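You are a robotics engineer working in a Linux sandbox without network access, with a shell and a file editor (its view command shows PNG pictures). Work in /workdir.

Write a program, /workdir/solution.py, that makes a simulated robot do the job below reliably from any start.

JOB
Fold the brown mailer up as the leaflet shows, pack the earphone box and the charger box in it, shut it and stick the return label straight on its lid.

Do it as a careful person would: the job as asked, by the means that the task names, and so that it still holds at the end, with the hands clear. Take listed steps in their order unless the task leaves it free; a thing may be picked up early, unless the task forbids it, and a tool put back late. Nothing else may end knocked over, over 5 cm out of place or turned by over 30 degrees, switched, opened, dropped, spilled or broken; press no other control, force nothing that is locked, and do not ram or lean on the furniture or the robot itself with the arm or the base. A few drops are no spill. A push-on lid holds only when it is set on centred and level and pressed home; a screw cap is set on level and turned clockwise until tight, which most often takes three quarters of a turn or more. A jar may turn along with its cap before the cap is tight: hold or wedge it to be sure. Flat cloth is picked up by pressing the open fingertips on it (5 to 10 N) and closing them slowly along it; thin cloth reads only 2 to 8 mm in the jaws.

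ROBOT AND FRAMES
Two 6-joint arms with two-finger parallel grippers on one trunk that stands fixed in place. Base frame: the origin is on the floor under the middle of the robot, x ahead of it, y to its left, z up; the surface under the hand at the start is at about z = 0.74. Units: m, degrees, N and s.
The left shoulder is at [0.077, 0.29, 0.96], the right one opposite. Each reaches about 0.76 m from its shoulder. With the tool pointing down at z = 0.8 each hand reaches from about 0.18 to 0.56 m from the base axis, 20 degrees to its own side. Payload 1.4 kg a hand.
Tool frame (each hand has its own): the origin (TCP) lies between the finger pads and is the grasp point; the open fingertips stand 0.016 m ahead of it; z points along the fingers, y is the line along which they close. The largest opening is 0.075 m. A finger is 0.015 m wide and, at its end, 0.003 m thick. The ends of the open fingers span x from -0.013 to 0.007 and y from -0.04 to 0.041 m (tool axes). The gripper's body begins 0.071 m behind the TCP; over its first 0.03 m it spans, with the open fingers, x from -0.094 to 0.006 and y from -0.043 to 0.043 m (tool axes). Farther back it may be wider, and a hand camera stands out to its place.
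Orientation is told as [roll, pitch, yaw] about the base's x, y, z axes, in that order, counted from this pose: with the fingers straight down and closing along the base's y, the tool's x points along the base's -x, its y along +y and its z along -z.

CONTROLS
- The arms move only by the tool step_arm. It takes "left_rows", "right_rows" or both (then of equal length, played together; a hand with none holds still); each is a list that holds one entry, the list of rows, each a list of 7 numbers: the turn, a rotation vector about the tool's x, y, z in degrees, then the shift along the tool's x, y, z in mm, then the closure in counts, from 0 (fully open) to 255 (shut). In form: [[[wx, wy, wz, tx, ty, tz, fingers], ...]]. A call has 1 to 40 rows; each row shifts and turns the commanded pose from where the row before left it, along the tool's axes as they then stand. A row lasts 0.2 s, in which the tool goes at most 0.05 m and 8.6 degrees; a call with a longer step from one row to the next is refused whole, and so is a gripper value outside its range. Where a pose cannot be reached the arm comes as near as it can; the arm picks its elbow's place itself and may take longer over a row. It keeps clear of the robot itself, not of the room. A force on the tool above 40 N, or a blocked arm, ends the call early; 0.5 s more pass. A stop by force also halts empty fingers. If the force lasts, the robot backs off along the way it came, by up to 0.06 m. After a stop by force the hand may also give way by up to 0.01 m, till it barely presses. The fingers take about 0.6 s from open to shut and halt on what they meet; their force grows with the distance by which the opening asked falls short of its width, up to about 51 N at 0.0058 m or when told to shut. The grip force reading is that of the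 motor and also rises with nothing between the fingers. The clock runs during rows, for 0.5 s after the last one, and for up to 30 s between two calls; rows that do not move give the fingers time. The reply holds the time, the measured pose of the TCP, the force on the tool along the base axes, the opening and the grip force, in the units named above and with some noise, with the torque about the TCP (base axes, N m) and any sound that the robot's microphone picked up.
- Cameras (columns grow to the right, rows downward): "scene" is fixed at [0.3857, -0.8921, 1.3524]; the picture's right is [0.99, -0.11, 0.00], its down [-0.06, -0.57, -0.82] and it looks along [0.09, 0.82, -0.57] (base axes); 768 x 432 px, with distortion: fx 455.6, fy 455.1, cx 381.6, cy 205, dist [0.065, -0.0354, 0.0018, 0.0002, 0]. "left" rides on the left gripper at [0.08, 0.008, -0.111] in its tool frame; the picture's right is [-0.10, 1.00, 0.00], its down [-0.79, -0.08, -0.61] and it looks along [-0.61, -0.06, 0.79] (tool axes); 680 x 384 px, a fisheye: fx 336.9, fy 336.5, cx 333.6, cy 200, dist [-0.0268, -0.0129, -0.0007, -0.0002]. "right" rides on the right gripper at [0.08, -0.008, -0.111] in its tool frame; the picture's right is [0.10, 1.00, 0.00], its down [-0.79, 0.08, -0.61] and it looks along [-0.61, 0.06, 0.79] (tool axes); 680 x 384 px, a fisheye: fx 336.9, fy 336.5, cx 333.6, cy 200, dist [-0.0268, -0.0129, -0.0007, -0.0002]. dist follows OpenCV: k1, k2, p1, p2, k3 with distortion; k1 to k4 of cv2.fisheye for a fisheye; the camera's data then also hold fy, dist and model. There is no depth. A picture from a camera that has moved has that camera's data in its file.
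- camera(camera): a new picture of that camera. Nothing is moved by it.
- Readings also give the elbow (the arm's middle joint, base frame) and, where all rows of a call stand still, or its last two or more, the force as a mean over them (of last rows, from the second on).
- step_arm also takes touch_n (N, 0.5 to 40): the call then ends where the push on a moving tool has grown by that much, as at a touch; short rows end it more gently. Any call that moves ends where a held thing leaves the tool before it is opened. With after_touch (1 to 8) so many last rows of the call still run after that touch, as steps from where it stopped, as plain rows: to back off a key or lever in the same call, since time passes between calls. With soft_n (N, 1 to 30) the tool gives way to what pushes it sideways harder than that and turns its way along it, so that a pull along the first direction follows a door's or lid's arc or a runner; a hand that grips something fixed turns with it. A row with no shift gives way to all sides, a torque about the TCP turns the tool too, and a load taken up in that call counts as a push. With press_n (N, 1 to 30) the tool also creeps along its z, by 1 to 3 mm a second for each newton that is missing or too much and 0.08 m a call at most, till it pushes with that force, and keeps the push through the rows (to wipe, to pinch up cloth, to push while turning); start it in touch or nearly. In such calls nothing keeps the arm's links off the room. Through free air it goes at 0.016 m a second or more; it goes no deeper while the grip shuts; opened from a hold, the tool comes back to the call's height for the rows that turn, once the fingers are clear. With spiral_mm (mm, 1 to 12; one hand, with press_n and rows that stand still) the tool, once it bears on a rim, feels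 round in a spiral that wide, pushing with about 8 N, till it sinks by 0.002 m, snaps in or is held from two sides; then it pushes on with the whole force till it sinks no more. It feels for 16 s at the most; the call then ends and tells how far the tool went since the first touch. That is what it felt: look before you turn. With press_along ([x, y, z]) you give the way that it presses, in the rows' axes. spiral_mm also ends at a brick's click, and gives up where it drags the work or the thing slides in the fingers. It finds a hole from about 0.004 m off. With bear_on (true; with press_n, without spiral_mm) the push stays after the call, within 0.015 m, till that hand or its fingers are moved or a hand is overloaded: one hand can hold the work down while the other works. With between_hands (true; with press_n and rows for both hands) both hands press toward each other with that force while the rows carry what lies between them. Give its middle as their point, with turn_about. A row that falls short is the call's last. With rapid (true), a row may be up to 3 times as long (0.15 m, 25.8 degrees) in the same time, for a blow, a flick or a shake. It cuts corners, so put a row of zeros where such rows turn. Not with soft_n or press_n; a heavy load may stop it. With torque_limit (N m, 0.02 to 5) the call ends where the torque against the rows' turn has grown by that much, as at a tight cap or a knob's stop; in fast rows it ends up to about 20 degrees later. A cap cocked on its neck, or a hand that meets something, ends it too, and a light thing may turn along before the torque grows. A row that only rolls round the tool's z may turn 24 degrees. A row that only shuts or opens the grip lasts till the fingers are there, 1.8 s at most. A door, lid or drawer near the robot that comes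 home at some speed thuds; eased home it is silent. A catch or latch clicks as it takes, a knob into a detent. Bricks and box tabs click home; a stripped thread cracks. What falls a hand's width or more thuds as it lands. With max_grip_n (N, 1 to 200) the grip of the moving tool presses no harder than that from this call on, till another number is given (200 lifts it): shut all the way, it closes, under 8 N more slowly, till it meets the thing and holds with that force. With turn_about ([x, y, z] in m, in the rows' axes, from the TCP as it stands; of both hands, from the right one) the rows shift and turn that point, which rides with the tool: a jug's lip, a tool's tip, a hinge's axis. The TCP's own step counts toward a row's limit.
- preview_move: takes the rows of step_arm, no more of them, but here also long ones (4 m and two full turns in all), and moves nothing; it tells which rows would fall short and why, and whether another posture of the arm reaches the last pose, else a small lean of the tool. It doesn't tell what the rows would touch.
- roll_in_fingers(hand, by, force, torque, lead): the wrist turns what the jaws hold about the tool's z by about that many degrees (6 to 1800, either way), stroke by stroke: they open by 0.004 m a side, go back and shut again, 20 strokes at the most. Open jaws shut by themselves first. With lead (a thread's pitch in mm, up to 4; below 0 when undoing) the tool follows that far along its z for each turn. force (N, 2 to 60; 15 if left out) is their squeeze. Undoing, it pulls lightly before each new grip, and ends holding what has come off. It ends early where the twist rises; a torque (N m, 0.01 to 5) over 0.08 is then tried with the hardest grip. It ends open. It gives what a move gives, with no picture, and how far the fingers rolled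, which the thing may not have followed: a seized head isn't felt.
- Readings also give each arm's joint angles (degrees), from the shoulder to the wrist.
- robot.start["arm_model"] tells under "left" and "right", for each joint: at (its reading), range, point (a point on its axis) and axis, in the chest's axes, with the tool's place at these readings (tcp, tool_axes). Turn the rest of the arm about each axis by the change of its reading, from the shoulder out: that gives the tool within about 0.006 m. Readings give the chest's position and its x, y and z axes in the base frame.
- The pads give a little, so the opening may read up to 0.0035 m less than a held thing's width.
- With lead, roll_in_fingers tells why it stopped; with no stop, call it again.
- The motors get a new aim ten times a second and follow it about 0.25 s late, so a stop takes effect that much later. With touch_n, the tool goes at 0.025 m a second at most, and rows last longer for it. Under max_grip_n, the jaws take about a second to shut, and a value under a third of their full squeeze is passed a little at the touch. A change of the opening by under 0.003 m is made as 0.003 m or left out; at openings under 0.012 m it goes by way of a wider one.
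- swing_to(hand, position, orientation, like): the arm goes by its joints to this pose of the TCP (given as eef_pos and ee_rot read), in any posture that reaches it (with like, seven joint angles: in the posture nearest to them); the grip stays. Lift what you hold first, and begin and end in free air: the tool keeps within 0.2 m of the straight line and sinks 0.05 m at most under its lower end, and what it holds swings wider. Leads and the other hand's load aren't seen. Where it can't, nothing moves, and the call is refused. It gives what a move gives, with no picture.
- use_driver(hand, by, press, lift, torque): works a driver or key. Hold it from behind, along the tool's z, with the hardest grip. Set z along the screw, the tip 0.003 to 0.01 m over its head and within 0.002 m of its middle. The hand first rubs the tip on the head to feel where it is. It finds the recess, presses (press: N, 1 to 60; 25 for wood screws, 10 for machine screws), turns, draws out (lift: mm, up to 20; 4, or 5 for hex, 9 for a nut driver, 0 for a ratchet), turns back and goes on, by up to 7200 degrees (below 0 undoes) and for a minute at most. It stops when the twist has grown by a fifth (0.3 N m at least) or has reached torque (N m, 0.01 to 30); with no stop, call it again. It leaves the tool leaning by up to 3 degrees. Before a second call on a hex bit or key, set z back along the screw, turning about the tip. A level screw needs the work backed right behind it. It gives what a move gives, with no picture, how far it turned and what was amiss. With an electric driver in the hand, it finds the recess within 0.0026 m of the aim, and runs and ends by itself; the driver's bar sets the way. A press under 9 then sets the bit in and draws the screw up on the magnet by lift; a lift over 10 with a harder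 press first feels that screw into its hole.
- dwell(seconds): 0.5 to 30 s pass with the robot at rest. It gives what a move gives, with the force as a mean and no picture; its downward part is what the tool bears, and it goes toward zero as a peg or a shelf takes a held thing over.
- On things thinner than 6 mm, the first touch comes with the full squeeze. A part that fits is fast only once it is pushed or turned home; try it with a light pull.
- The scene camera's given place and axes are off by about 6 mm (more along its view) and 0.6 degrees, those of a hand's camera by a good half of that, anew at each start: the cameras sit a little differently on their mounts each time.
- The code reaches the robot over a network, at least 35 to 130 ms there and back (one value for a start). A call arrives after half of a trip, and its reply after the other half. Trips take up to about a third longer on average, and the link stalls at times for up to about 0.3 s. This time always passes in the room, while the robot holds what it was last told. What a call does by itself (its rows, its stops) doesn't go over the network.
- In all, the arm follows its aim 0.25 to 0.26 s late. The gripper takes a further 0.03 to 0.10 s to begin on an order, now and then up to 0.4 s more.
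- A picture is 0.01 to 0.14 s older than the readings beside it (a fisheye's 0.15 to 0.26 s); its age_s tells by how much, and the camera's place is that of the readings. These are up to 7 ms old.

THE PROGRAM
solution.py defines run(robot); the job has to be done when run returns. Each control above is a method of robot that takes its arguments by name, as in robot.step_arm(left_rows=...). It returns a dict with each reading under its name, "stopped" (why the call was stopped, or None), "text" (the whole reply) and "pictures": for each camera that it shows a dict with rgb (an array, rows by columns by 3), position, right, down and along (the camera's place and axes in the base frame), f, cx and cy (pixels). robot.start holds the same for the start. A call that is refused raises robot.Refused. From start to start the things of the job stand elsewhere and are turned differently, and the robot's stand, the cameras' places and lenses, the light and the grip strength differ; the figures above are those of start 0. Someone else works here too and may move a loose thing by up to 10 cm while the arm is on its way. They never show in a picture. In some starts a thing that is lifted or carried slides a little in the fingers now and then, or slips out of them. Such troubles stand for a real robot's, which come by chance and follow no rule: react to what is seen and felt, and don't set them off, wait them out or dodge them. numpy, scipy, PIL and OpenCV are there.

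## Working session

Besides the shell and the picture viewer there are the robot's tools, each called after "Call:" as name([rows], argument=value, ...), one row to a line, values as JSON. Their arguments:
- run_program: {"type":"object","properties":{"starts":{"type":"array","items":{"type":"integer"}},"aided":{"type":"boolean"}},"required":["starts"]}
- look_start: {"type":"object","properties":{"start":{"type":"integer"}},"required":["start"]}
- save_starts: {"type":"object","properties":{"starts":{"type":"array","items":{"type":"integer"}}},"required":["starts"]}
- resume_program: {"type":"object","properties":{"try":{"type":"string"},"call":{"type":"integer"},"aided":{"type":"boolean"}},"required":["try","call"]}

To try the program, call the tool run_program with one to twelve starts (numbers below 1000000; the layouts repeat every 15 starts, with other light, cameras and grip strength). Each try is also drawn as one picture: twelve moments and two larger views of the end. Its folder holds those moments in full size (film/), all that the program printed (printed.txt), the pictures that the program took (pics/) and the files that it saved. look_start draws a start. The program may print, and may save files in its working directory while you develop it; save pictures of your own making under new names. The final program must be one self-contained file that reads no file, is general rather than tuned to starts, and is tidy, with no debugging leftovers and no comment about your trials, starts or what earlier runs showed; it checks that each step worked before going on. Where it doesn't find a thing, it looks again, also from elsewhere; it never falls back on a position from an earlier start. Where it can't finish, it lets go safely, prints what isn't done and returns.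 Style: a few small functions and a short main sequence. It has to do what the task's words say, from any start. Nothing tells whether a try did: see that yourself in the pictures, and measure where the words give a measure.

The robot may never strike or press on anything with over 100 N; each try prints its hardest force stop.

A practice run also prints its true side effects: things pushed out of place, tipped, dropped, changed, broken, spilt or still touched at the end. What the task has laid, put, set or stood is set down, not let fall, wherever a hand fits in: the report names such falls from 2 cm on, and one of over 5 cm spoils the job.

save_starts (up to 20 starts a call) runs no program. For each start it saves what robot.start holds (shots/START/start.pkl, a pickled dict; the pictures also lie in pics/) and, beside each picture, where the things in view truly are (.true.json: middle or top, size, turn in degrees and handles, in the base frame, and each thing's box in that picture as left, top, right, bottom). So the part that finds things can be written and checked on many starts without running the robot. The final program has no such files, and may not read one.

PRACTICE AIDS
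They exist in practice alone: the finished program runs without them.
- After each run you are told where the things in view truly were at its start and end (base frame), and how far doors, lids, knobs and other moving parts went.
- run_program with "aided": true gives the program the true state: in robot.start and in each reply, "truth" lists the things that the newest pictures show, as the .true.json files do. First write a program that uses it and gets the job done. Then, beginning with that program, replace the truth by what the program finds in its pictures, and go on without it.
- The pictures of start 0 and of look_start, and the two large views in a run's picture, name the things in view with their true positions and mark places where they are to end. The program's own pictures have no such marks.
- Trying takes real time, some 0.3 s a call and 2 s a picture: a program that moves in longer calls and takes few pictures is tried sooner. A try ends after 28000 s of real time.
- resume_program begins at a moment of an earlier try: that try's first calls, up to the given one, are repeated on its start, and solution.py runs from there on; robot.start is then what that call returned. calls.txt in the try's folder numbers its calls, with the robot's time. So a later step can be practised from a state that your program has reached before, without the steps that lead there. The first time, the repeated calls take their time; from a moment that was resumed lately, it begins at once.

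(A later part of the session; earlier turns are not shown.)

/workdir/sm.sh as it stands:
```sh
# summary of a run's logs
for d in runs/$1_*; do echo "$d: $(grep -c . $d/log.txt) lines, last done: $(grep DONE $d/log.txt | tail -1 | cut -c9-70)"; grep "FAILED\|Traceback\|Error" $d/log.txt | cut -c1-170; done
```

Call:
run_program(starts=[220,221,222,238], aided=true)

```text
start 220: the program ran to its end; ended at 723 s after 540 calls; force stops 0; side effects: none; picture: runs/081_start220/film.png
truly, at the start (base frame, m): brown mailer middle [0.415, -0.157, 0.741], turned -68.0 degrees; earphone box middle [0.439, 0.178, 0.749], turned 146.0 degrees; brown mailer inside top [0.419, -0.155, 0.743], turned -68.0 degrees; charger box middle [0.324, 0.158, 0.75], turned -137.0 degrees; return label middle [0.598, 0.109, 0.815], turned -95.0 degrees; brown mailer left front ear middle [0.29, -0.083, 0.741], turned to -0.0 degrees (shut 90.0, open 0.0); brown mailer left inner wall middle [0.341, 0.029, 0.741], turned to 0.0 degrees (shut 90.0, open 0.0); brown mailer front wall middle [0.332, -0.19, 0.741], turned to 0.0 degrees (shut 90.0, open 0.0); brown mailer left wall top middle [0.354, -0.005, 0.741], turned to 0.0 degrees (shut 90.0, open 0.0); brown mailer left outer wall middle [0.368, -0.039, 0.741], turned to -0.0 degrees (shut 90.0, open 0.0); brown mailer left back ear middle [0.455, -0.017, 0.741], turned to 0.0 degrees (shut 90.0, open 0.0); brown mailer right front ear middle [0.375, -0.297, 0.741], turned to -0.0 degrees (shut 90.0, open 0.0); brown mailer back wall middle [0.499, -0.124, 0.741], turned to -0.0 degrees (shut 90.0, open 0.0); brown mailer left lid wing middle [0.541, 0.008, 0.741], turned to 0.0 degrees (shut 90.0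, open 0.0); brown mailer right outer wall middle [0.462, -0.275, 0.741], turned to -0.0 degrees (shut 90.0, open 0.0); label feeder middle [0.638, 0.106, 0.777], turned -95.0 degrees
truly, at the end (base frame, m): return label middle [0.381, -0.091, 0.821], turned -105.0 degrees; brown mailer right wall top middle [0.354, -0.159, 0.809], turned to 81.2 degrees (shut 90.0, open 0.0); brown mailer right outer wall middle [0.353, -0.162, 0.775], turned to 89.7 degrees (shut 90.0, open 0.0); brown mailer right inner wall middle [0.354, -0.155, 0.777], turned to 98.1 degrees (shut 90.0, open 0.0); brown mailer right lid wing middle [0.358, -0.146, 0.782], turned to 103.0 degrees (shut 90.0, open 0.0); brown mailer lid middle [0.377, -0.072, 0.806], turned to 91.2 degrees (shut 90.0, open 0.0); brown mailer back wall middle [0.43, -0.086, 0.775], turned to 91.1 degrees (shut 90.0, open 0.0); brown mailer tuck flap middle [0.324, -0.058, 0.774], turned to 88.4 degrees (shut 90.0, open 0.0); brown mailer front wall middle [0.321, -0.057, 0.775], turned to 89.2 degrees (shut 90.0, open 0.0); brown mailer left wall top middle [0.399, 0.015, 0.809], turned to 81.2 degrees (shut 90.0, open 0.0); green day flag middle [0.632, 0.393, 0.77], turned -90.0 degrees; brown mailer left outer wall middle [0.4, 0.019, 0.775], turned to 89.7 degrees (shut 90.0, open 0.0); brown mailer left inner wall middle [0.398, 0.012, 0.777], turned to 98.1 degrees (shut 90.0, open 0.0); orange day flag middle [0.632, 0.455, 0.77], turned -90.0 degrees; purple day flag middle [0.632, 0.517, 0.77], turned -90.0 degrees; flag stand middle [0.672, 0.455, 0.751], turned -90.0 degrees
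truly, parts that move: brown mailer left front ear turns from 90 (shut) to 0 (open) degrees: -0 at the start, -55.3 to 166.5 on the way, 89.5 at the end; brown mailer left inner wall turns from 90 (shut) to 0 (open) degrees: 0 at the start, 0 to 110.6 on the way, 98.1 at the end; brown mailer front wall turns from 90 (shut) to 0 (open) degrees: 0 at the start, 0 to 157.3 on the way, 89.2 at the end; brown mailer left wall top turns from 90 (shut) to 0 (open) degrees: 0 at the start, -0.5 to 99.5 on the way, 81.2 at the end; brown mailer left outer wall turns from 90 (shut) to 0 (open) degrees: -0 at the start, -0.5 to 90.4 on the way, 89.7 at the end; brown mailer left back ear turns from 90 (shut) to 0 (open) degrees: 0 at the start, -18.2 to 144.2 on the way, 89.5 at the end; brown mailer right front ear turns from 90 (shut) to 0 (open) degrees: -0 at the start, -55.3 to 169.8 on the way, 89.5 at the end; brown mailer back wall turns from 90 (shut) to 0 (open) degrees: -0 at the start, -0 to 145.7 on the way, 91.1 at the end

start 221: the program ran to its end; ended at 565 s after 411 calls; force stops 0; side effects: none; picture: runs/081_start221/film.png
truly, at the start (base frame, m): brown mailer middle [0.47, -0.292, 0.741], turned -104.0 degrees; earphone box middle [0.393, -0.038, 0.749], turned 127.0 degrees; brown mailer inside top [0.474, -0.293, 0.743], turned -104.0 degrees; charger box middle [0.489, 0.068, 0.75], turned -168.0 degrees; return label middle [0.656, -0.058, 0.815], turned -83.0 degrees; brown mailer front wall middle [0.383, -0.271, 0.741], turned to 0.0 degrees (shut 90.0, open 0.0); brown mailer left front ear middle [0.411, -0.159, 0.741], turned to -0.0 degrees (shut 90.0, open 0.0); brown mailer right front ear middle [0.356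, -0.383, 0.741], turned to -0.0 degrees (shut 90.0, open 0.0); brown mailer left outer wall middle [0.5, -0.169, 0.741], turned to -0.0 degrees (shut 90.0, open 0.0); brown mailer right outer wall middle [0.44, -0.416, 0.741], turned to -0.0 degrees (shut 90.0, open 0.0); brown mailer left wall top middle [0.509, -0.133, 0.741], turned to 0.0 degrees (shut 90.0, open 0.0); brown mailer back wall middle [0.558, -0.314, 0.741], turned to -0.0 degrees (shut 90.0, open 0.0); brown mailer right wall top middle [0.431, -0.451, 0.741], turned to 0.0 degrees (shut 90.0, open 0.0); brown mailer left inner wall middle [0.518, -0.098, 0.741], turned to 0.0 degrees (shut 90.0, open 0.0); brown mailer left back ear middle [0.584, -0.202, 0.741], turned to 0.0 degrees (shut 90.0, open 0.0); brown mailer right back ear middle [0.529, -0.425, 0.741], turned to 0.0 degrees (shut 90.0, open 0.0)
truly, at the end (base frame, m): brown mailer middle [0.34, -0.138, 0.741], turned -91.0 degrees; earphone box middle [0.331, 0.109, 0.749], turned 95.0 degrees; brown mailer inside top [0.344, -0.138, 0.743], turned -91.0 degrees; charger box middle [0.546, 0.116, 0.75], turned -161.0 degrees; return label middle [0.656, -0.058, 0.815], turned -83.0 degrees; brown mailer right lid wing middle [0.398, -0.245, 0.863], turned to -0.3 degrees (shut 90.0, open 0.0); brown mailer right inner wall middle [0.338, -0.338, 0.743], turned to 0.6 degrees (shut 90.0, open 0.0); brown mailer right wall top middle [0.338, -0.302, 0.742], turned to 0.7 degrees (shut 90.0, open 0.0); brown mailer right front ear middle [0.307, -0.229, 0.774], turned to 85.4 degrees (shut 90.0, open 0.0); brown mailer right back ear middle [0.373, -0.239, 0.774], turned to 65.1 degrees (shut 90.0, open 0.0); brown mailer right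 outer wall middle [0.339, -0.265, 0.742], turned to 0.2 degrees (shut 90.0, open 0.0); brown mailer tuck flap middle [0.401, -0.138, 0.948], turned to -0.3 degrees (shut 90.0, open 0.0); brown mailer lid middle [0.399, -0.138, 0.863], turned to -0.8 degrees (shut 90.0, open 0.0); brown mailer front wall middle [0.283, -0.137, 0.775], turned to 89.0 degrees (shut 90.0, open 0.0); brown mailer back wall middle [0.397, -0.138, 0.775], turned to 89.5 degrees (shut 90.0, open 0.0); brown mailer left lid wing middle [0.401, -0.032, 0.863], turned to -0.9 degrees (shut 90.0, open 0.0)
truly, parts that move: brown mailer front wall turns from 90 (shut) to 0 (open) degrees: 0 at the start, -0.2 to 160.5 on the way, 89 at the end; brown mailer left front ear turns from 90 (shut) to 0 (open) degrees: -0 at the start, -65 to 167.2 on the way, 89.5 at the end; brown mailer right front ear turns from 90 (shut) to 0 (open) degrees: -0 at the start, -65 to 172 on the way, 85.4 at the end; brown mailer left outer wall turns from 90 (shut) to 0 (open) degrees: -0 at the start, -0.7 to 90.4 on the way, 89.7 at the end; brown mailer right outer wall turns from 90 (shut) to 0 (open) degrees: -0 at the start, -0.3 to 0.3 on the way, 0.2 at the end; brown mailer left wall top turns from 90 (shut) to 0 (open) degrees: 0 at the start, -0.6 to 99.2 on the way, 79.1 at the end; brown mailer back wall turns from 90 (shut) to 0 (open) degrees: -0 at the start, -0 to 146 on the way, 89.5 at the end; brown mailer right wall top turns from 90 (shut) to 0 (open) degrees: 0 at the start, -0.3 to 0.9 on the way, 0.7 at the end
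gave up: fold the right side the right tabs have not clicked home

start 222: the program ran to its end; ended at 802 s after 603 calls; force stops 0; side effects: none; picture: runs/081_start222/film.png
truly, at the start (base frame, m): brown mailer middle [0.357, -0.269, 0.741], turned -105.0 degrees; earphone box middle [0.309, 0.036, 0.749], turned -179.0 degrees; brown mailer inside top [0.361, -0.27, 0.743], turned -105.0 degrees; charger box middle [0.291, 0.173, 0.75], turned 126.0 degrees; return label middle [0.413, 0.158, 0.815], turned -84.0 degrees; brown mailer front wall middle [0.27, -0.246, 0.741], turned to 0.0 degrees (shut 90.0, open 0.0); brown mailer left front ear middle [0.301, -0.135, 0.741], turned to -0.0 degrees (shut 90.0, open 0.0); brown mailer left inner wall middle [0.409, -0.076, 0.741], turned to 0.0 degrees (shut 90.0, open 0.0); brown mailer left outer wall middle [0.39, -0.147, 0.741], turned to -0.0 degrees (shut 90.0, open 0.0); brown mailer right front ear middle [0.241, -0.358, 0.741], turned to -0.0 degrees (shut 90.0, open 0.0); label feeder middle [0.453, 0.162, 0.777], turned -84.0 degrees; brown mailer left wall top middle [0.399, -0.111, 0.741], turned to 0.0 degrees (shut 90.0, open 0.0); brown mailer back wall middle [0.444, -0.293, 0.741], turned to -0.0 degrees (shut 90.0, open 0.0); brown mailer right outer wall middle [0.324, -0.392, 0.741], turned to -0.0 degrees (shut 90.0, open 0.0); brown mailer left back ear middle [0.472, -0.181, 0.741], turned to 0.0 degrees (shut 90.0, open 0.0); brown mailer right wall top middle [0.314, -0.428, 0.741], turned to -0.0 degrees (shut 90.0, open 0.0)
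truly, at the end (base frame, m): return label middle [0.455, -0.2, 0.808], turned -97.0 degrees; brown mailer right wall top middle [0.457, -0.262, 0.809], turned to 80.9 degrees (shut 90.0, open 0.0); label feeder middle [0.453, 0.162, 0.777], turned -84.0 degrees; brown mailer right outer wall middle [0.456, -0.265, 0.775], turned to 89.7 degrees (shut 90.0, open 0.0); brown mailer right inner wall middle [0.457, -0.258, 0.777], turned to 98.4 degrees (shut 90.0, open 0.0); green day flag middle [0.582, 0.343, 0.77], turned -90.0 degrees; orange day flag middle [0.582, 0.405, 0.77], turned -90.0 degrees; brown mailer lid middle [0.469, -0.172, 0.806], turned to 91.5 degrees (shut 90.0, open 0.0); brown mailer front wall middle [0.412, -0.165, 0.775], turned to 89.4 degrees (shut 90.0, open 0.0); purple day flag middle [0.582, 0.467, 0.77], turned -90.0 degrees; flag stand middle [0.622, 0.405, 0.751], turned -90.0 degrees; yellow day flag middle [0.662, 0.374, 0.77], turned -90.0 degrees; red day flag middle [0.662, 0.436, 0.77], turned -90.0 degrees; brown mailer left wall top middle [0.481, -0.083, 0.809], turned to 81.7 degrees (shut 90.0, open 0.0); brown mailer left lid wing middle [0.481, -0.095, 0.782], turned to 99.5 degrees (shut 90.0, open 0.0)
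truly, parts that move: brown mailer front wall turns from 90 (shut) to 0 (open) degrees: 0 at the start, 0 to 157.8 on the way, 89.4 at the end; brown mailer left front ear turns from 90 (shut) to 0 (open) degrees: -0 at the start, -56.7 to 162.9 on the way, 89.5 at the end; brown mailer left inner wall turns from 90 (shut) to 0 (open) degrees: 0 at the start, -0.3 to 110.3 on the way, 97.6 at the end; brown mailer left outer wall turns from 90 (shut) to 0 (open) degrees: -0 at the start, -0.5 to 90.4 on the way, 89.6 at the end; brown mailer right front ear turns from 90 (shut) to 0 (open) degrees: -0 at the start, -56.7 to 172 on the way, 89.5 at the end; brown mailer left wall top turns from 90 (shut) to 0 (open) degrees: 0 at the start, -0.5 to 99.2 on the way, 81.7 at the end; brown mailer back wall turns from 90 (shut) to 0 (open) degrees: -0 at the start, -0 to 145.9 on the way, 90.9 at the end; brown mailer right outer wall turns from 90 (shut) to 0 (open) degrees: -0 at the start, -0.1 to 90.4 on the way, 89.7 at the end

start 238: the program ran to its end; ended at 788 s after 580 calls; force stops 0; side effects: none; picture: runs/081_start238/film.png
truly, at the start (base frame, m): brown mailer middle [0.267, -0.1, 0.741], turned -60.0 degrees; earphone box middle [0.33, 0.166, 0.749], turned 152.0 degrees; brown mailer inside top [0.27, -0.098, 0.743], turned -60.0 degrees; charger box middle [0.274, 0.266, 0.75], turned 148.0 degrees; return label middle [0.49, 0.195, 0.815], turned -73.0 degrees; brown mailer back wall middle [0.345, -0.055, 0.741], turned to -0.0 degrees (shut 90.0, open 0.0); brown mailer right back ear middle [0.401, -0.156, 0.741], turned to 0.0 degrees (shut 90.0, open 0.0); brown mailer lid middle [0.422, -0.011, 0.741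], turned to -0.0 degrees (shut 90.0, open 0.0); brown mailer right outer wall middle [0.329, -0.21, 0.741], turned to -0.0 degrees (shut 90.0, open 0.0); brown mailer left back ear middle [0.287, 0.044, 0.741], turned to 0.0 degrees (shut 90.0, open 0.0); brown mailer left lid wing middle [0.369, 0.081, 0.741], turned to 0.0 degrees (shut 90.0, open 0.0); brown mailer front wall middle [0.189, -0.144, 0.741], turned to 0.0 degrees (shut 90.0, open 0.0); brown mailer right lid wing middle [0.475, -0.104, 0.741], turned to 0.0 degrees (shut 90.0, open 0.0); brown mailer left outer wall middle [0.204, 0.011, 0.741], turned to -0.0 degrees (shut 90.0, open 0.0); brown mailer right wall top middle [0.348, -0.242, 0.741], turned to 0.0 degrees (shut 90.0, open 0.0); label feeder middle [0.529, 0.207, 0.777], turned -73.0 degrees
truly, at the end (base frame, m): return label middle [0.385, -0.175, 0.808], turned -105.0 degrees; brown mailer right wall top middle [0.372, -0.237, 0.809], turned to 80.7 degrees (shut 90.0, open 0.0); brown mailer right outer wall middle [0.371, -0.241, 0.775], turned to 89.7 degrees (shut 90.0, open 0.0); brown mailer right inner wall middle [0.373, -0.234, 0.777], turned to 98.6 degrees (shut 90.0, open 0.0); brown mailer right lid wing middle [0.377, -0.225, 0.782], turned to 103.1 degrees (shut 90.0, open 0.0); green day flag middle [0.532, 0.393, 0.77], turned -90.0 degrees; label feeder middle [0.529, 0.207, 0.777], turned -73.0 degrees; orange day flag middle [0.532, 0.455, 0.77], turned -90.0 degrees; brown mailer lid middle [0.397, -0.151, 0.806], turned to 91.5 degrees (shut 90.0, open 0.0); purple day flag middle [0.532, 0.517, 0.77], turned -90.0 degrees; brown mailer front wall middle [0.342, -0.135, 0.775], turned to 89.4 degrees (shut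 90.0, open 0.0); brown mailer tuck flap middle [0.345, -0.136, 0.774], turned to 88.1 degrees (shut 90.0, open 0.0); brown mailer back wall middle [0.45, -0.166, 0.775], turned to 90.9 degrees (shut 90.0, open 0.0); flag stand middle [0.572, 0.455, 0.751], turned -90.0 degrees; yellow day flag middle [0.612, 0.424, 0.77], turned -90.0 degrees; red day flag middle [0.612, 0.486, 0.77], turned -90.0 degrees
truly, parts that move: brown mailer back wall turns from 90 (shut) to 0 (open) degrees: -0 at the start, -0 to 145.8 on the way, 90.9 at the end; brown mailer right back ear turns from 90 (shut) to 0 (open) degrees: 0 at the start, -18.8 to 143.8 on the way, 89.5 at the end; brown mailer lid turns from 90 (shut) to 0 (open) degrees: -0 at the start, -4.2 to 91.5 on the way, 91.5 at the end; brown mailer right outer wall turns from 90 (shut) to 0 (open) degrees: -0 at the start, -0.2 to 90.4 on the way, 89.7 at the end; brown mailer left back ear turns from 90 (shut) to 0 (open) degrees: 0 at the start, -18.8 to 146.3 on the way, 89.5 at the end; brown mailer left lid wing turns from 90 (shut) to 0 (open) degrees: 0 at the start, -1.5 to 172 on the way, 99.7 at the end; brown mailer front wall turns from 90 (shut) to 0 (open) degrees: 0 at the start, 0 to 156.4 on the way, 89.4 at the end; brown mailer right lid wing turns from 90 (shut) to 0 (open) degrees: 0 at the start, 0 to 172 on the way, 103.1 at the end
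```

```bash
cd /workdir; sh sm.sh 081
```

```text
runs/081_start220: 223 lines, last done: 
runs/081_start221: 204 lines, last done: fold the left side (cpu 5) resume at 313 t 471.4
!! FAILED 349 the right tabs have not clicked home ['fold_right_side:330', 'latch_side:289', 'require:85']
!! FAILED 400 the right tabs have not clicked home ['fold_right_side:330', 'latch_side:289', 'require:85']
runs/081_start222: 243 lines, last done: 
!! FAILED 464 the left wing is not folded flat ['fold_wings:465', 'fold_wing:454', 'require:85']
runs/081_start238: 244 lines, last done: 
```

```bash
cd /workdir && ls && wc -l core.py model.py see.py job.py plan.py ops.py main.py dev.py
```

```text
__pycache__
clear.py
core.py
dev.py
e1.py
ed.py
ikt.py
job.py
main.py
mock.py
mock2.py
mocks.sh
model.py
mont.py
ms.py
old
ops.py
p.sh
pics
plan.py
runs
search.py
see.py
shots
sm.sh
solution.py
st.py
start0
state
t1.py
t10.py
t11.py
t12.py
t13.py
t2.py
t3.py
t4.py
t5.py
t6.py
t7.py
t8.py
t9.py
top.py
tt.py
   311 core.py
   141 model.py
   148 see.py
   255 job.py
   383 plan.py
   702 ops.py
    53 main.py
   100 dev.py
  2093 total
```

```bash
cd /workdir && cat core.py
```

```text
import cv2
import numpy as np
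from scipy.optimize import least_squares
from scipy.spatial import cKDTree
from scipy.spatial.transform import Rotation

TABLE = 0.74
CARD = 0.003
MM = 0.001
DOWN = np.diag([-1.0, 1.0, -1.0])
FRICTION = np.radians([.25, .68, .55, .35, .42, .36])
STIFFNESS = np.array([80, 80, 80, 10, 10, 10.])
EFFORT = np.array([4, 5, 4, 2, 2, 1.2]) / STIFFNESS
SAG = np.radians([0, .05, .22, .45, .1, .1])
STRAIGHT = np.radians(28)
NATURAL = np.array([[0, -1, 0], [-1, 0, 0], [0, 0, -1.]])
OPEN, SHUT = 0, 255


class Failed(Exception):
    pass


class Stopped(Failed):
    pass


class Lost(Failed):
    pass


# ---------------------------------------------------------------- geometry

def turn(vector):
    return cv2.Rodrigues(np.asarray(vector, float))[0]


def turn_of(R):
    return Rotation.from_matrix(R[:3, :3]).as_rotvec()


def rx(deg):
    return turn([np.radians(deg), 0, 0])


def ry(deg):
    return turn([0, np.radians(deg), 0])


def rz(deg):
    return turn([0, 0, np.radians(deg)])


def pose(R=np.eye(3), p=(0, 0, 0)):
    M = np.eye(4)
    M[:3, :3], M[:3, 3] = R, p
    return M


def hinged(R, point):
    """A turn about a point that is given in mm."""
    return pose(R, (np.eye(3) - R) @ point * MM)


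def inv(M):
    return pose(M[:3, :3].T, -M[:3, :3].T @ M[:3, 3])


def apply(M, points):
    return np.asarray(points, float) @ M[:3, :3].T + M[:3, 3]


def nudge(M, six):
    return M @ pose(turn(six[3:]), six[:3])


def blend(A, B, t):
    return pose(turn(turn_of(B @ inv(A)) * t) @ A[:3, :3], A[:3, 3] + (B[:3, 3] - A[:3, 3]) * t)


def unit(v):
    v = np.asarray(v, float)
    return v / np.linalg.norm(v, axis=-1, keepdims=True)


def frame(columns):
    U, _, V = np.linalg.svd(np.array(columns, float).T)
    return U @ V


def heading(M):
    return np.degrees(np.arctan2(M[1, 0], M[0, 0]))


def wrap(deg, period=360):
    return (deg + period / 2) % period - period / 2


# ---------------------------------------------------------------- arms

def hand_points(opening=60):
    """Points on the gripper, its camera and the wrist, in the tool's frame."""
    finger = [(6, 3, 16), (-6, 3, 16), (6, 7, -2), (-23, 6, -2), (6, 13, -22), (-45, 14, -25), (6, 24, -50), (-72, 10, -40), (-100, 6, -50)]
    rest = [(x, y, -80) for x in (6, -47, -100) for y in (9, 27, 45)] + [(25, 8, -103), (45, 8, -103), (65, 8, -103), (85, 20, -98), (85, 20, -124)]
    rest += [(-44, 30, -150), (-70, 12, -150), (-14, 15, -210), (-74, 15, -210)]
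    return MM * np.array([(x, side * y, z) for x, y, z in [(x, y + opening / 2, z) for x, y, z in finger] + rest for side in (-1, 1)])


class Arm:
    """Kinematics of one arm, with the calibration from read to true joint angles."""

    def __init__(self, start, side):
        model, real = start['arm_model'][side], [0, 1, 3, 4, 5, 6]
        chest = np.array(start['chest position'])
        self.side = side
        self.sign = 1 if side == 'left' else -1
        self.q0 = np.radians(model['at'])[real]
        self.range = np.radians(model['range'])[real]
        self.points = np.array(model['point'])[real] + chest
        self.axes = unit(np.array(model['axis'])[real])
        self.tool = pose(frame(model['tool_axes']), model['tcp'] + chest)
        self.offset = np.zeros(6)
        self.grip, self.unsure = OPEN, False
        self.q = self.q0
        self.read(start)
        self.mount = self.given_mount = inv(self.reading) @ camera_pose(start['pictures'][side])
        self.take_up()

    def chain(self, q):
        M, axes, points = np.eye(4), [], []
        for axis, point, angle in zip(self.axes, self.points, q - self.q0):
            axes.append(M[:3, :3] @ axis)
            points.append(apply(M, point))
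            R = turn(axis * angle)
            M = M @ pose(R, point - R @ point)
        return M @ self.tool, np.array(axes), np.array(points)

    def fk(self, q):
        return self.chain(q)[0]

    def ik(self, M, q, bias=0.0, margin=.025):
        """Joint angles near q for the tool pose M, and the error that is left (m); the place counts before the turn."""
        weight = np.array([1, 1, 1, .05, .05, .05])
        low, high = self.range[:, 0] + bias + margin, self.range[:, 1] + bias - margin
        low[2] += STRAIGHT * (margin > 0)
        q = np.clip(q, low, high)
        for _ in range(40):
            F, axes, points = self.chain(q)
            error = np.r_[M[:3, 3] - F[:3, 3], turn_of(M @ inv(F))] * weight
            J = np.vstack([np.cross(axes, F[:3, 3] - points).T, axes.T]) * weight[:, None]
            for _ in range(2):
                step = np.linalg.solve(J.T @ J + (1e-6 + error @ error) * np.eye(6), J.T @ error)
                J[:, (q <= low) & (step < 0) | (q >= high) & (step > 0)] = 0
            if np.abs(step).max() < 5e-5:
                break
            q = np.clip(q + step * min(1, .5 / np.abs(step).max()), low, high)
        return q, np.linalg.norm(error)

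    def bias(self, q):
        """True less read joint angles: the offsets, and the sag under the arm's own weight."""
        F, axes, p = self.chain(q)
        loads = [((p[1] + p[2]) / 2, 14, 2), ((p[2] + p[3]) / 2, 10, 3), (p[4], 4.5, 4), ((2 * p[5] + F[:3, 3]) / 3, 9, 6)]
        torque = sum((np.cross(at - p, [0, 0, -weight]) * axes).sum(1) * (np.arange(6) < n) for at, weight, n in loads)
        return self.offset + SAG * torque

    def read(self, reply):
        R = Rotation.from_euler('xyz', reply[self.side + '_ee_rot'], degrees=True).as_matrix() @ DOWN
        self.reading = pose(R, reply[self.side + '_eef_pos'])
        self.q = self.ik(self.reading, np.radians(reply[self.side + '_joint angles'])[[0, 1, 3, 4, 5, 6]], margin=-.1)[0]
        self.opening = reply[self.side + '_opening']
        self.force = np.array(reply[self.side + '_contact_force'])
        self.torque = np.array(reply[self.side + '_ft_torque'])

    def take_up(self):
        """Goes on from where the arm stands, after its commanded pose was set to that."""
        self.aim, self.wanted = self.reading, self.q
        self.lead, self.push, self.extra = np.zeros((3, 6))

    def deflection(self, q, wrench, point):
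        """How far the joints give under a force and torque at this point of the tool."""
        F, axes, points = self.chain(q)
        return (np.cross(axes, apply(F, point) - points) @ wrench[:3] + axes @ wrench[3:]) / STIFFNESS

    def bent(self, M, push):
        """The pose that has to be commanded for the tool to push like this at the pose M."""
        q = self.ik(M, self.q0)[0]
        return self.fk(q + self.deflection(q, push, (0, 0, .016)))

    def guess_aim(self):
        """Reckons the commanded pose from the motors' load, after a row fell short."""
        self.aim = self.fk(self.q - self.deflection(self.q, np.r_[self.force, self.torque], (0, 0, 0)))
        self.unsure = True

    @property
    def now(self):
        return self.fk(self.q + self.bias(self.q))

    @property
    def goal(self):
        return self.fk(self.wanted + self.bias(self.wanted))

    def room(self, M):
        """How far (about, in mm) each of these tool poses keeps from the joints' limits, full stretch and the trunk."""
        x, z = M[..., :3, 0], M[..., :3, 2]
        wrist = M[..., :3, 3] - .1663 * z - .044 * x - (*self.points[0, :2], self.points[1, 2])
        way = np.arctan2(wrist[..., 1], wrist[..., 0])
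        (x0, x1), (z0, z1) = [(v[..., 0] * np.cos(way) + v[..., 1] * np.sin(way), v[..., 1] * np.cos(way) - v[..., 0] * np.sin(way)) for v in (x, z)]
        tilt = np.arctan2(z0, z[..., 2])
        out, up = np.hypot(wrist[..., 0], wrist[..., 1]) - .02 - .074 * np.sin(tilt), wrist[..., 2] - .074 * np.cos(tilt)
        bend = np.arccos(np.clip((out ** 2 + up ** 2 - .1333) / .1332, -1, 1))
        q2, q3, q5 = np.arctan2(out, up) - np.arctan2(np.sin(bend), 1.047 + np.cos(bend)), bend + .24, np.arccos(-self.sign * z1)
        q = np.stack([-self.sign * way, q2, q3, wrap(tilt - q2 - q3, 2 * np.pi), q5,
                      np.arctan2(-self.sign * x1, (x0 * np.cos(tilt) - x[..., 2] * np.sin(tilt)) * np.sin(q5))], -1) - self.offset
        joints = np.degrees(np.minimum(q - self.range[:, 0], self.range[:, 1] - q)).min(-1)
        ahead, height = (M[..., i, :3] @ hand_points().T + M[..., i, 3:] for i in (0, 2))
        near = np.array([0, .1, 2.3, .7, 1.57, 0])
        ahead = ahead - max(0, (self.fk(near + self.bias(near)) - self.fk(near))[0, 3])
        trunk = np.maximum(ahead - .178, np.minimum(ahead - .14, height - .87)).min(-1)
        self.parts = q, 2 * (joints - 2), (.511 - np.hypot(out, up)) / MM, trunk / MM  #dev
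        return np.minimum(2 * (joints - 2), np.minimum(.511 - np.hypot(out, up), trunk) / MM)

    def advance(self, M, push, give):
        """The step of the command that takes the tool to the true pose M, pushing with that force.

        Each joint is led by its friction, and the command lies no farther than give (m) beyond the pose."""
        bias = self.bias(self.wanted)
        q, self.shortfall = self.ik(M, self.wanted + bias, bias)
        q = q - bias
        self.lead = np.clip(self.lead + 4 * (q - self.wanted), -FRICTION, FRICTION)
        load = self.deflection(q, push, (0, 0, .016))
        load *= give / max(give, np.linalg.norm((self.fk(q + load) - self.fk(q))[:3, 3]))
        aim = self.fk(np.clip(q + self.lead + load + self.extra, self.range[:, 0] + .01, self.range[:, 1] - .01))
        step = inv(self.aim) @ aim
        self.aim, self.wanted, self.push = aim, q, push
        return step

    def rows(self, step, parts):
        poses = [blend(np.eye(4), step, i / parts) for i in range(parts + 1)]
        steps = [inv(A) @ B for A, B in zip(poses, poses[1:])]
        return [[*np.degrees(turn_of(S)).tolist(), *(S[:3, 3] / MM).tolist(), self.grip] for S in steps]


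# ---------------------------------------------------------------- cameras

def camera_pose(picture):
    return pose(frame([picture['right'], picture['down'], picture['along']]), picture['position'])


def project(picture, camera, points):
    x, y, z = apply(inv(camera), np.atleast_2d(points)).T
    k = picture['dist']
    if picture['model'] == 'fisheye':
        r = np.hypot(x, y) + 1e-12
        angle = np.arctan2(r, z)
        a2 = np.minimum(angle, 1.4) ** 2
        scale = angle * (1 + a2 * (k[0] + a2 * (k[1] + a2 * (k[2] + a2 * k[3])))) / r
        x, y = x * scale, y * scale
    else:
        x, y = x / np.maximum(z, 1e-3), y / np.maximum(z, 1e-3)
        r2 = np.minimum(x * x + y * y, 1.5)
        scale = 1 + r2 * (k[0] + r2 * (k[1] + r2 * k[4]))
        x, y = (x * scale + 2 * k[2] * x * y + k[3] * (r2 + 2 * x * x),
                y * scale + 2 * k[3] * x * y + k[2] * (r2 + 2 * y * y))
    return np.c_[picture['f'] * x + picture['cx'], picture['fy'] * y + picture['cy']]


def rays(picture, camera, pixels):
    K = np.array([[picture['f'], 0, picture['cx']], [0, picture['fy'], picture['cy']], [0, 0, 1]])
    undo = cv2.fisheye.undistortPoints if picture['model'] == 'fisheye' else cv2.undistortPoints
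    xy = undo(np.asarray(pixels, float).reshape(-1, 1, 2), K, np.array(picture['dist'], float)).reshape(-1, 2)
    return unit(np.c_[xy, np.ones(len(xy))] @ camera[:3, :3].T)


def on_level(picture, camera, pixels, z):
    v = rays(picture, camera, pixels)
    return camera[:3, 3] + v * ((z - camera[2, 3]) / v[:, 2:])


def sample(image, pixels):
    pixels = pixels.astype(np.float32)
    return cv2.remap(image, pixels[..., 0], pixels[..., 1], cv2.INTER_LINEAR, borderValue=(np.nan,) * 3)


def mount_shift(pictures, arm):
    """How far the hand camera sits from its given place, from where the open fingertips show against a light ground."""
    picture, zoom, tips = pictures[0], 6, []
    greys = np.sort([p['raw'].mean(2, dtype=np.float32) for p in pictures], 0)
    grey = cv2.GaussianBlur(greys[-3:].mean(0), (0, 0), .5)
    for side in (-1, 1):
        u, v = project(picture, arm.given_mount, [.0065, side * .0385, .015])[0].astype(int) - (35, 30)
        patch = cv2.resize(grey[v:v + 70, u:u + 70], None, fx=zoom, fy=zoom, interpolation=cv2.INTER_CUBIC)
        dark = patch < (np.percentile(patch, 3) + np.median(patch)) / 2
        _, labels, stats, _ = cv2.connectedComponentsWithStats(dark.astype(np.uint8))
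        rows, columns = np.nonzero(labels == 1 + stats[1:, 4].argmax())
        top = np.array([columns[rows < rows.min() + 3 * zoom].mean(), rows.min()])
        tips.append((top + .5) / zoom - .5 + (u, v))
    a, b = rays(picture, arm.given_mount, tips)
    depth = np.linalg.lstsq(np.c_[-a, b], [0, .0782, 0], rcond=None)[0]
    return (.0065, 0, .015) - arm.given_mount[:3, 3] - (a * depth[0] + b * depth[1]) / 2


def hidden(picture, arm):
    """The pixels of a hand camera that show its own gripper or lie outside its lens."""
    mask = np.ones(picture['rgb'].shape[:2], np.uint8)
    cv2.circle(mask, (int(picture['cx']), int(picture['cy'])), 355, 0, -1)
    half, outline = arm.opening / 2 / MM, [(6.5, 0, 16), (6.5, 3, 16), (6.5, 27, -50), (-50, 16, -31), (-6, 0, 16), (-100, 0, -50), (6.5, 0, -67)]
    parts = [[(x, side * (half + y), z) for x, y, z in outline] for side in (-1, 1)]
    parts.append([(x, y, z) for x in (-94, 6) for y in (-48, 48) for z in (-60, -80)])
    for part in parts:
        cv2.fillPoly(mask, [cv2.convexHull(project(picture, arm.mount, np.array(part) * MM).astype(np.int32))], 1)
    return cv2.dilate(mask, np.ones((7, 7))) > 0
```

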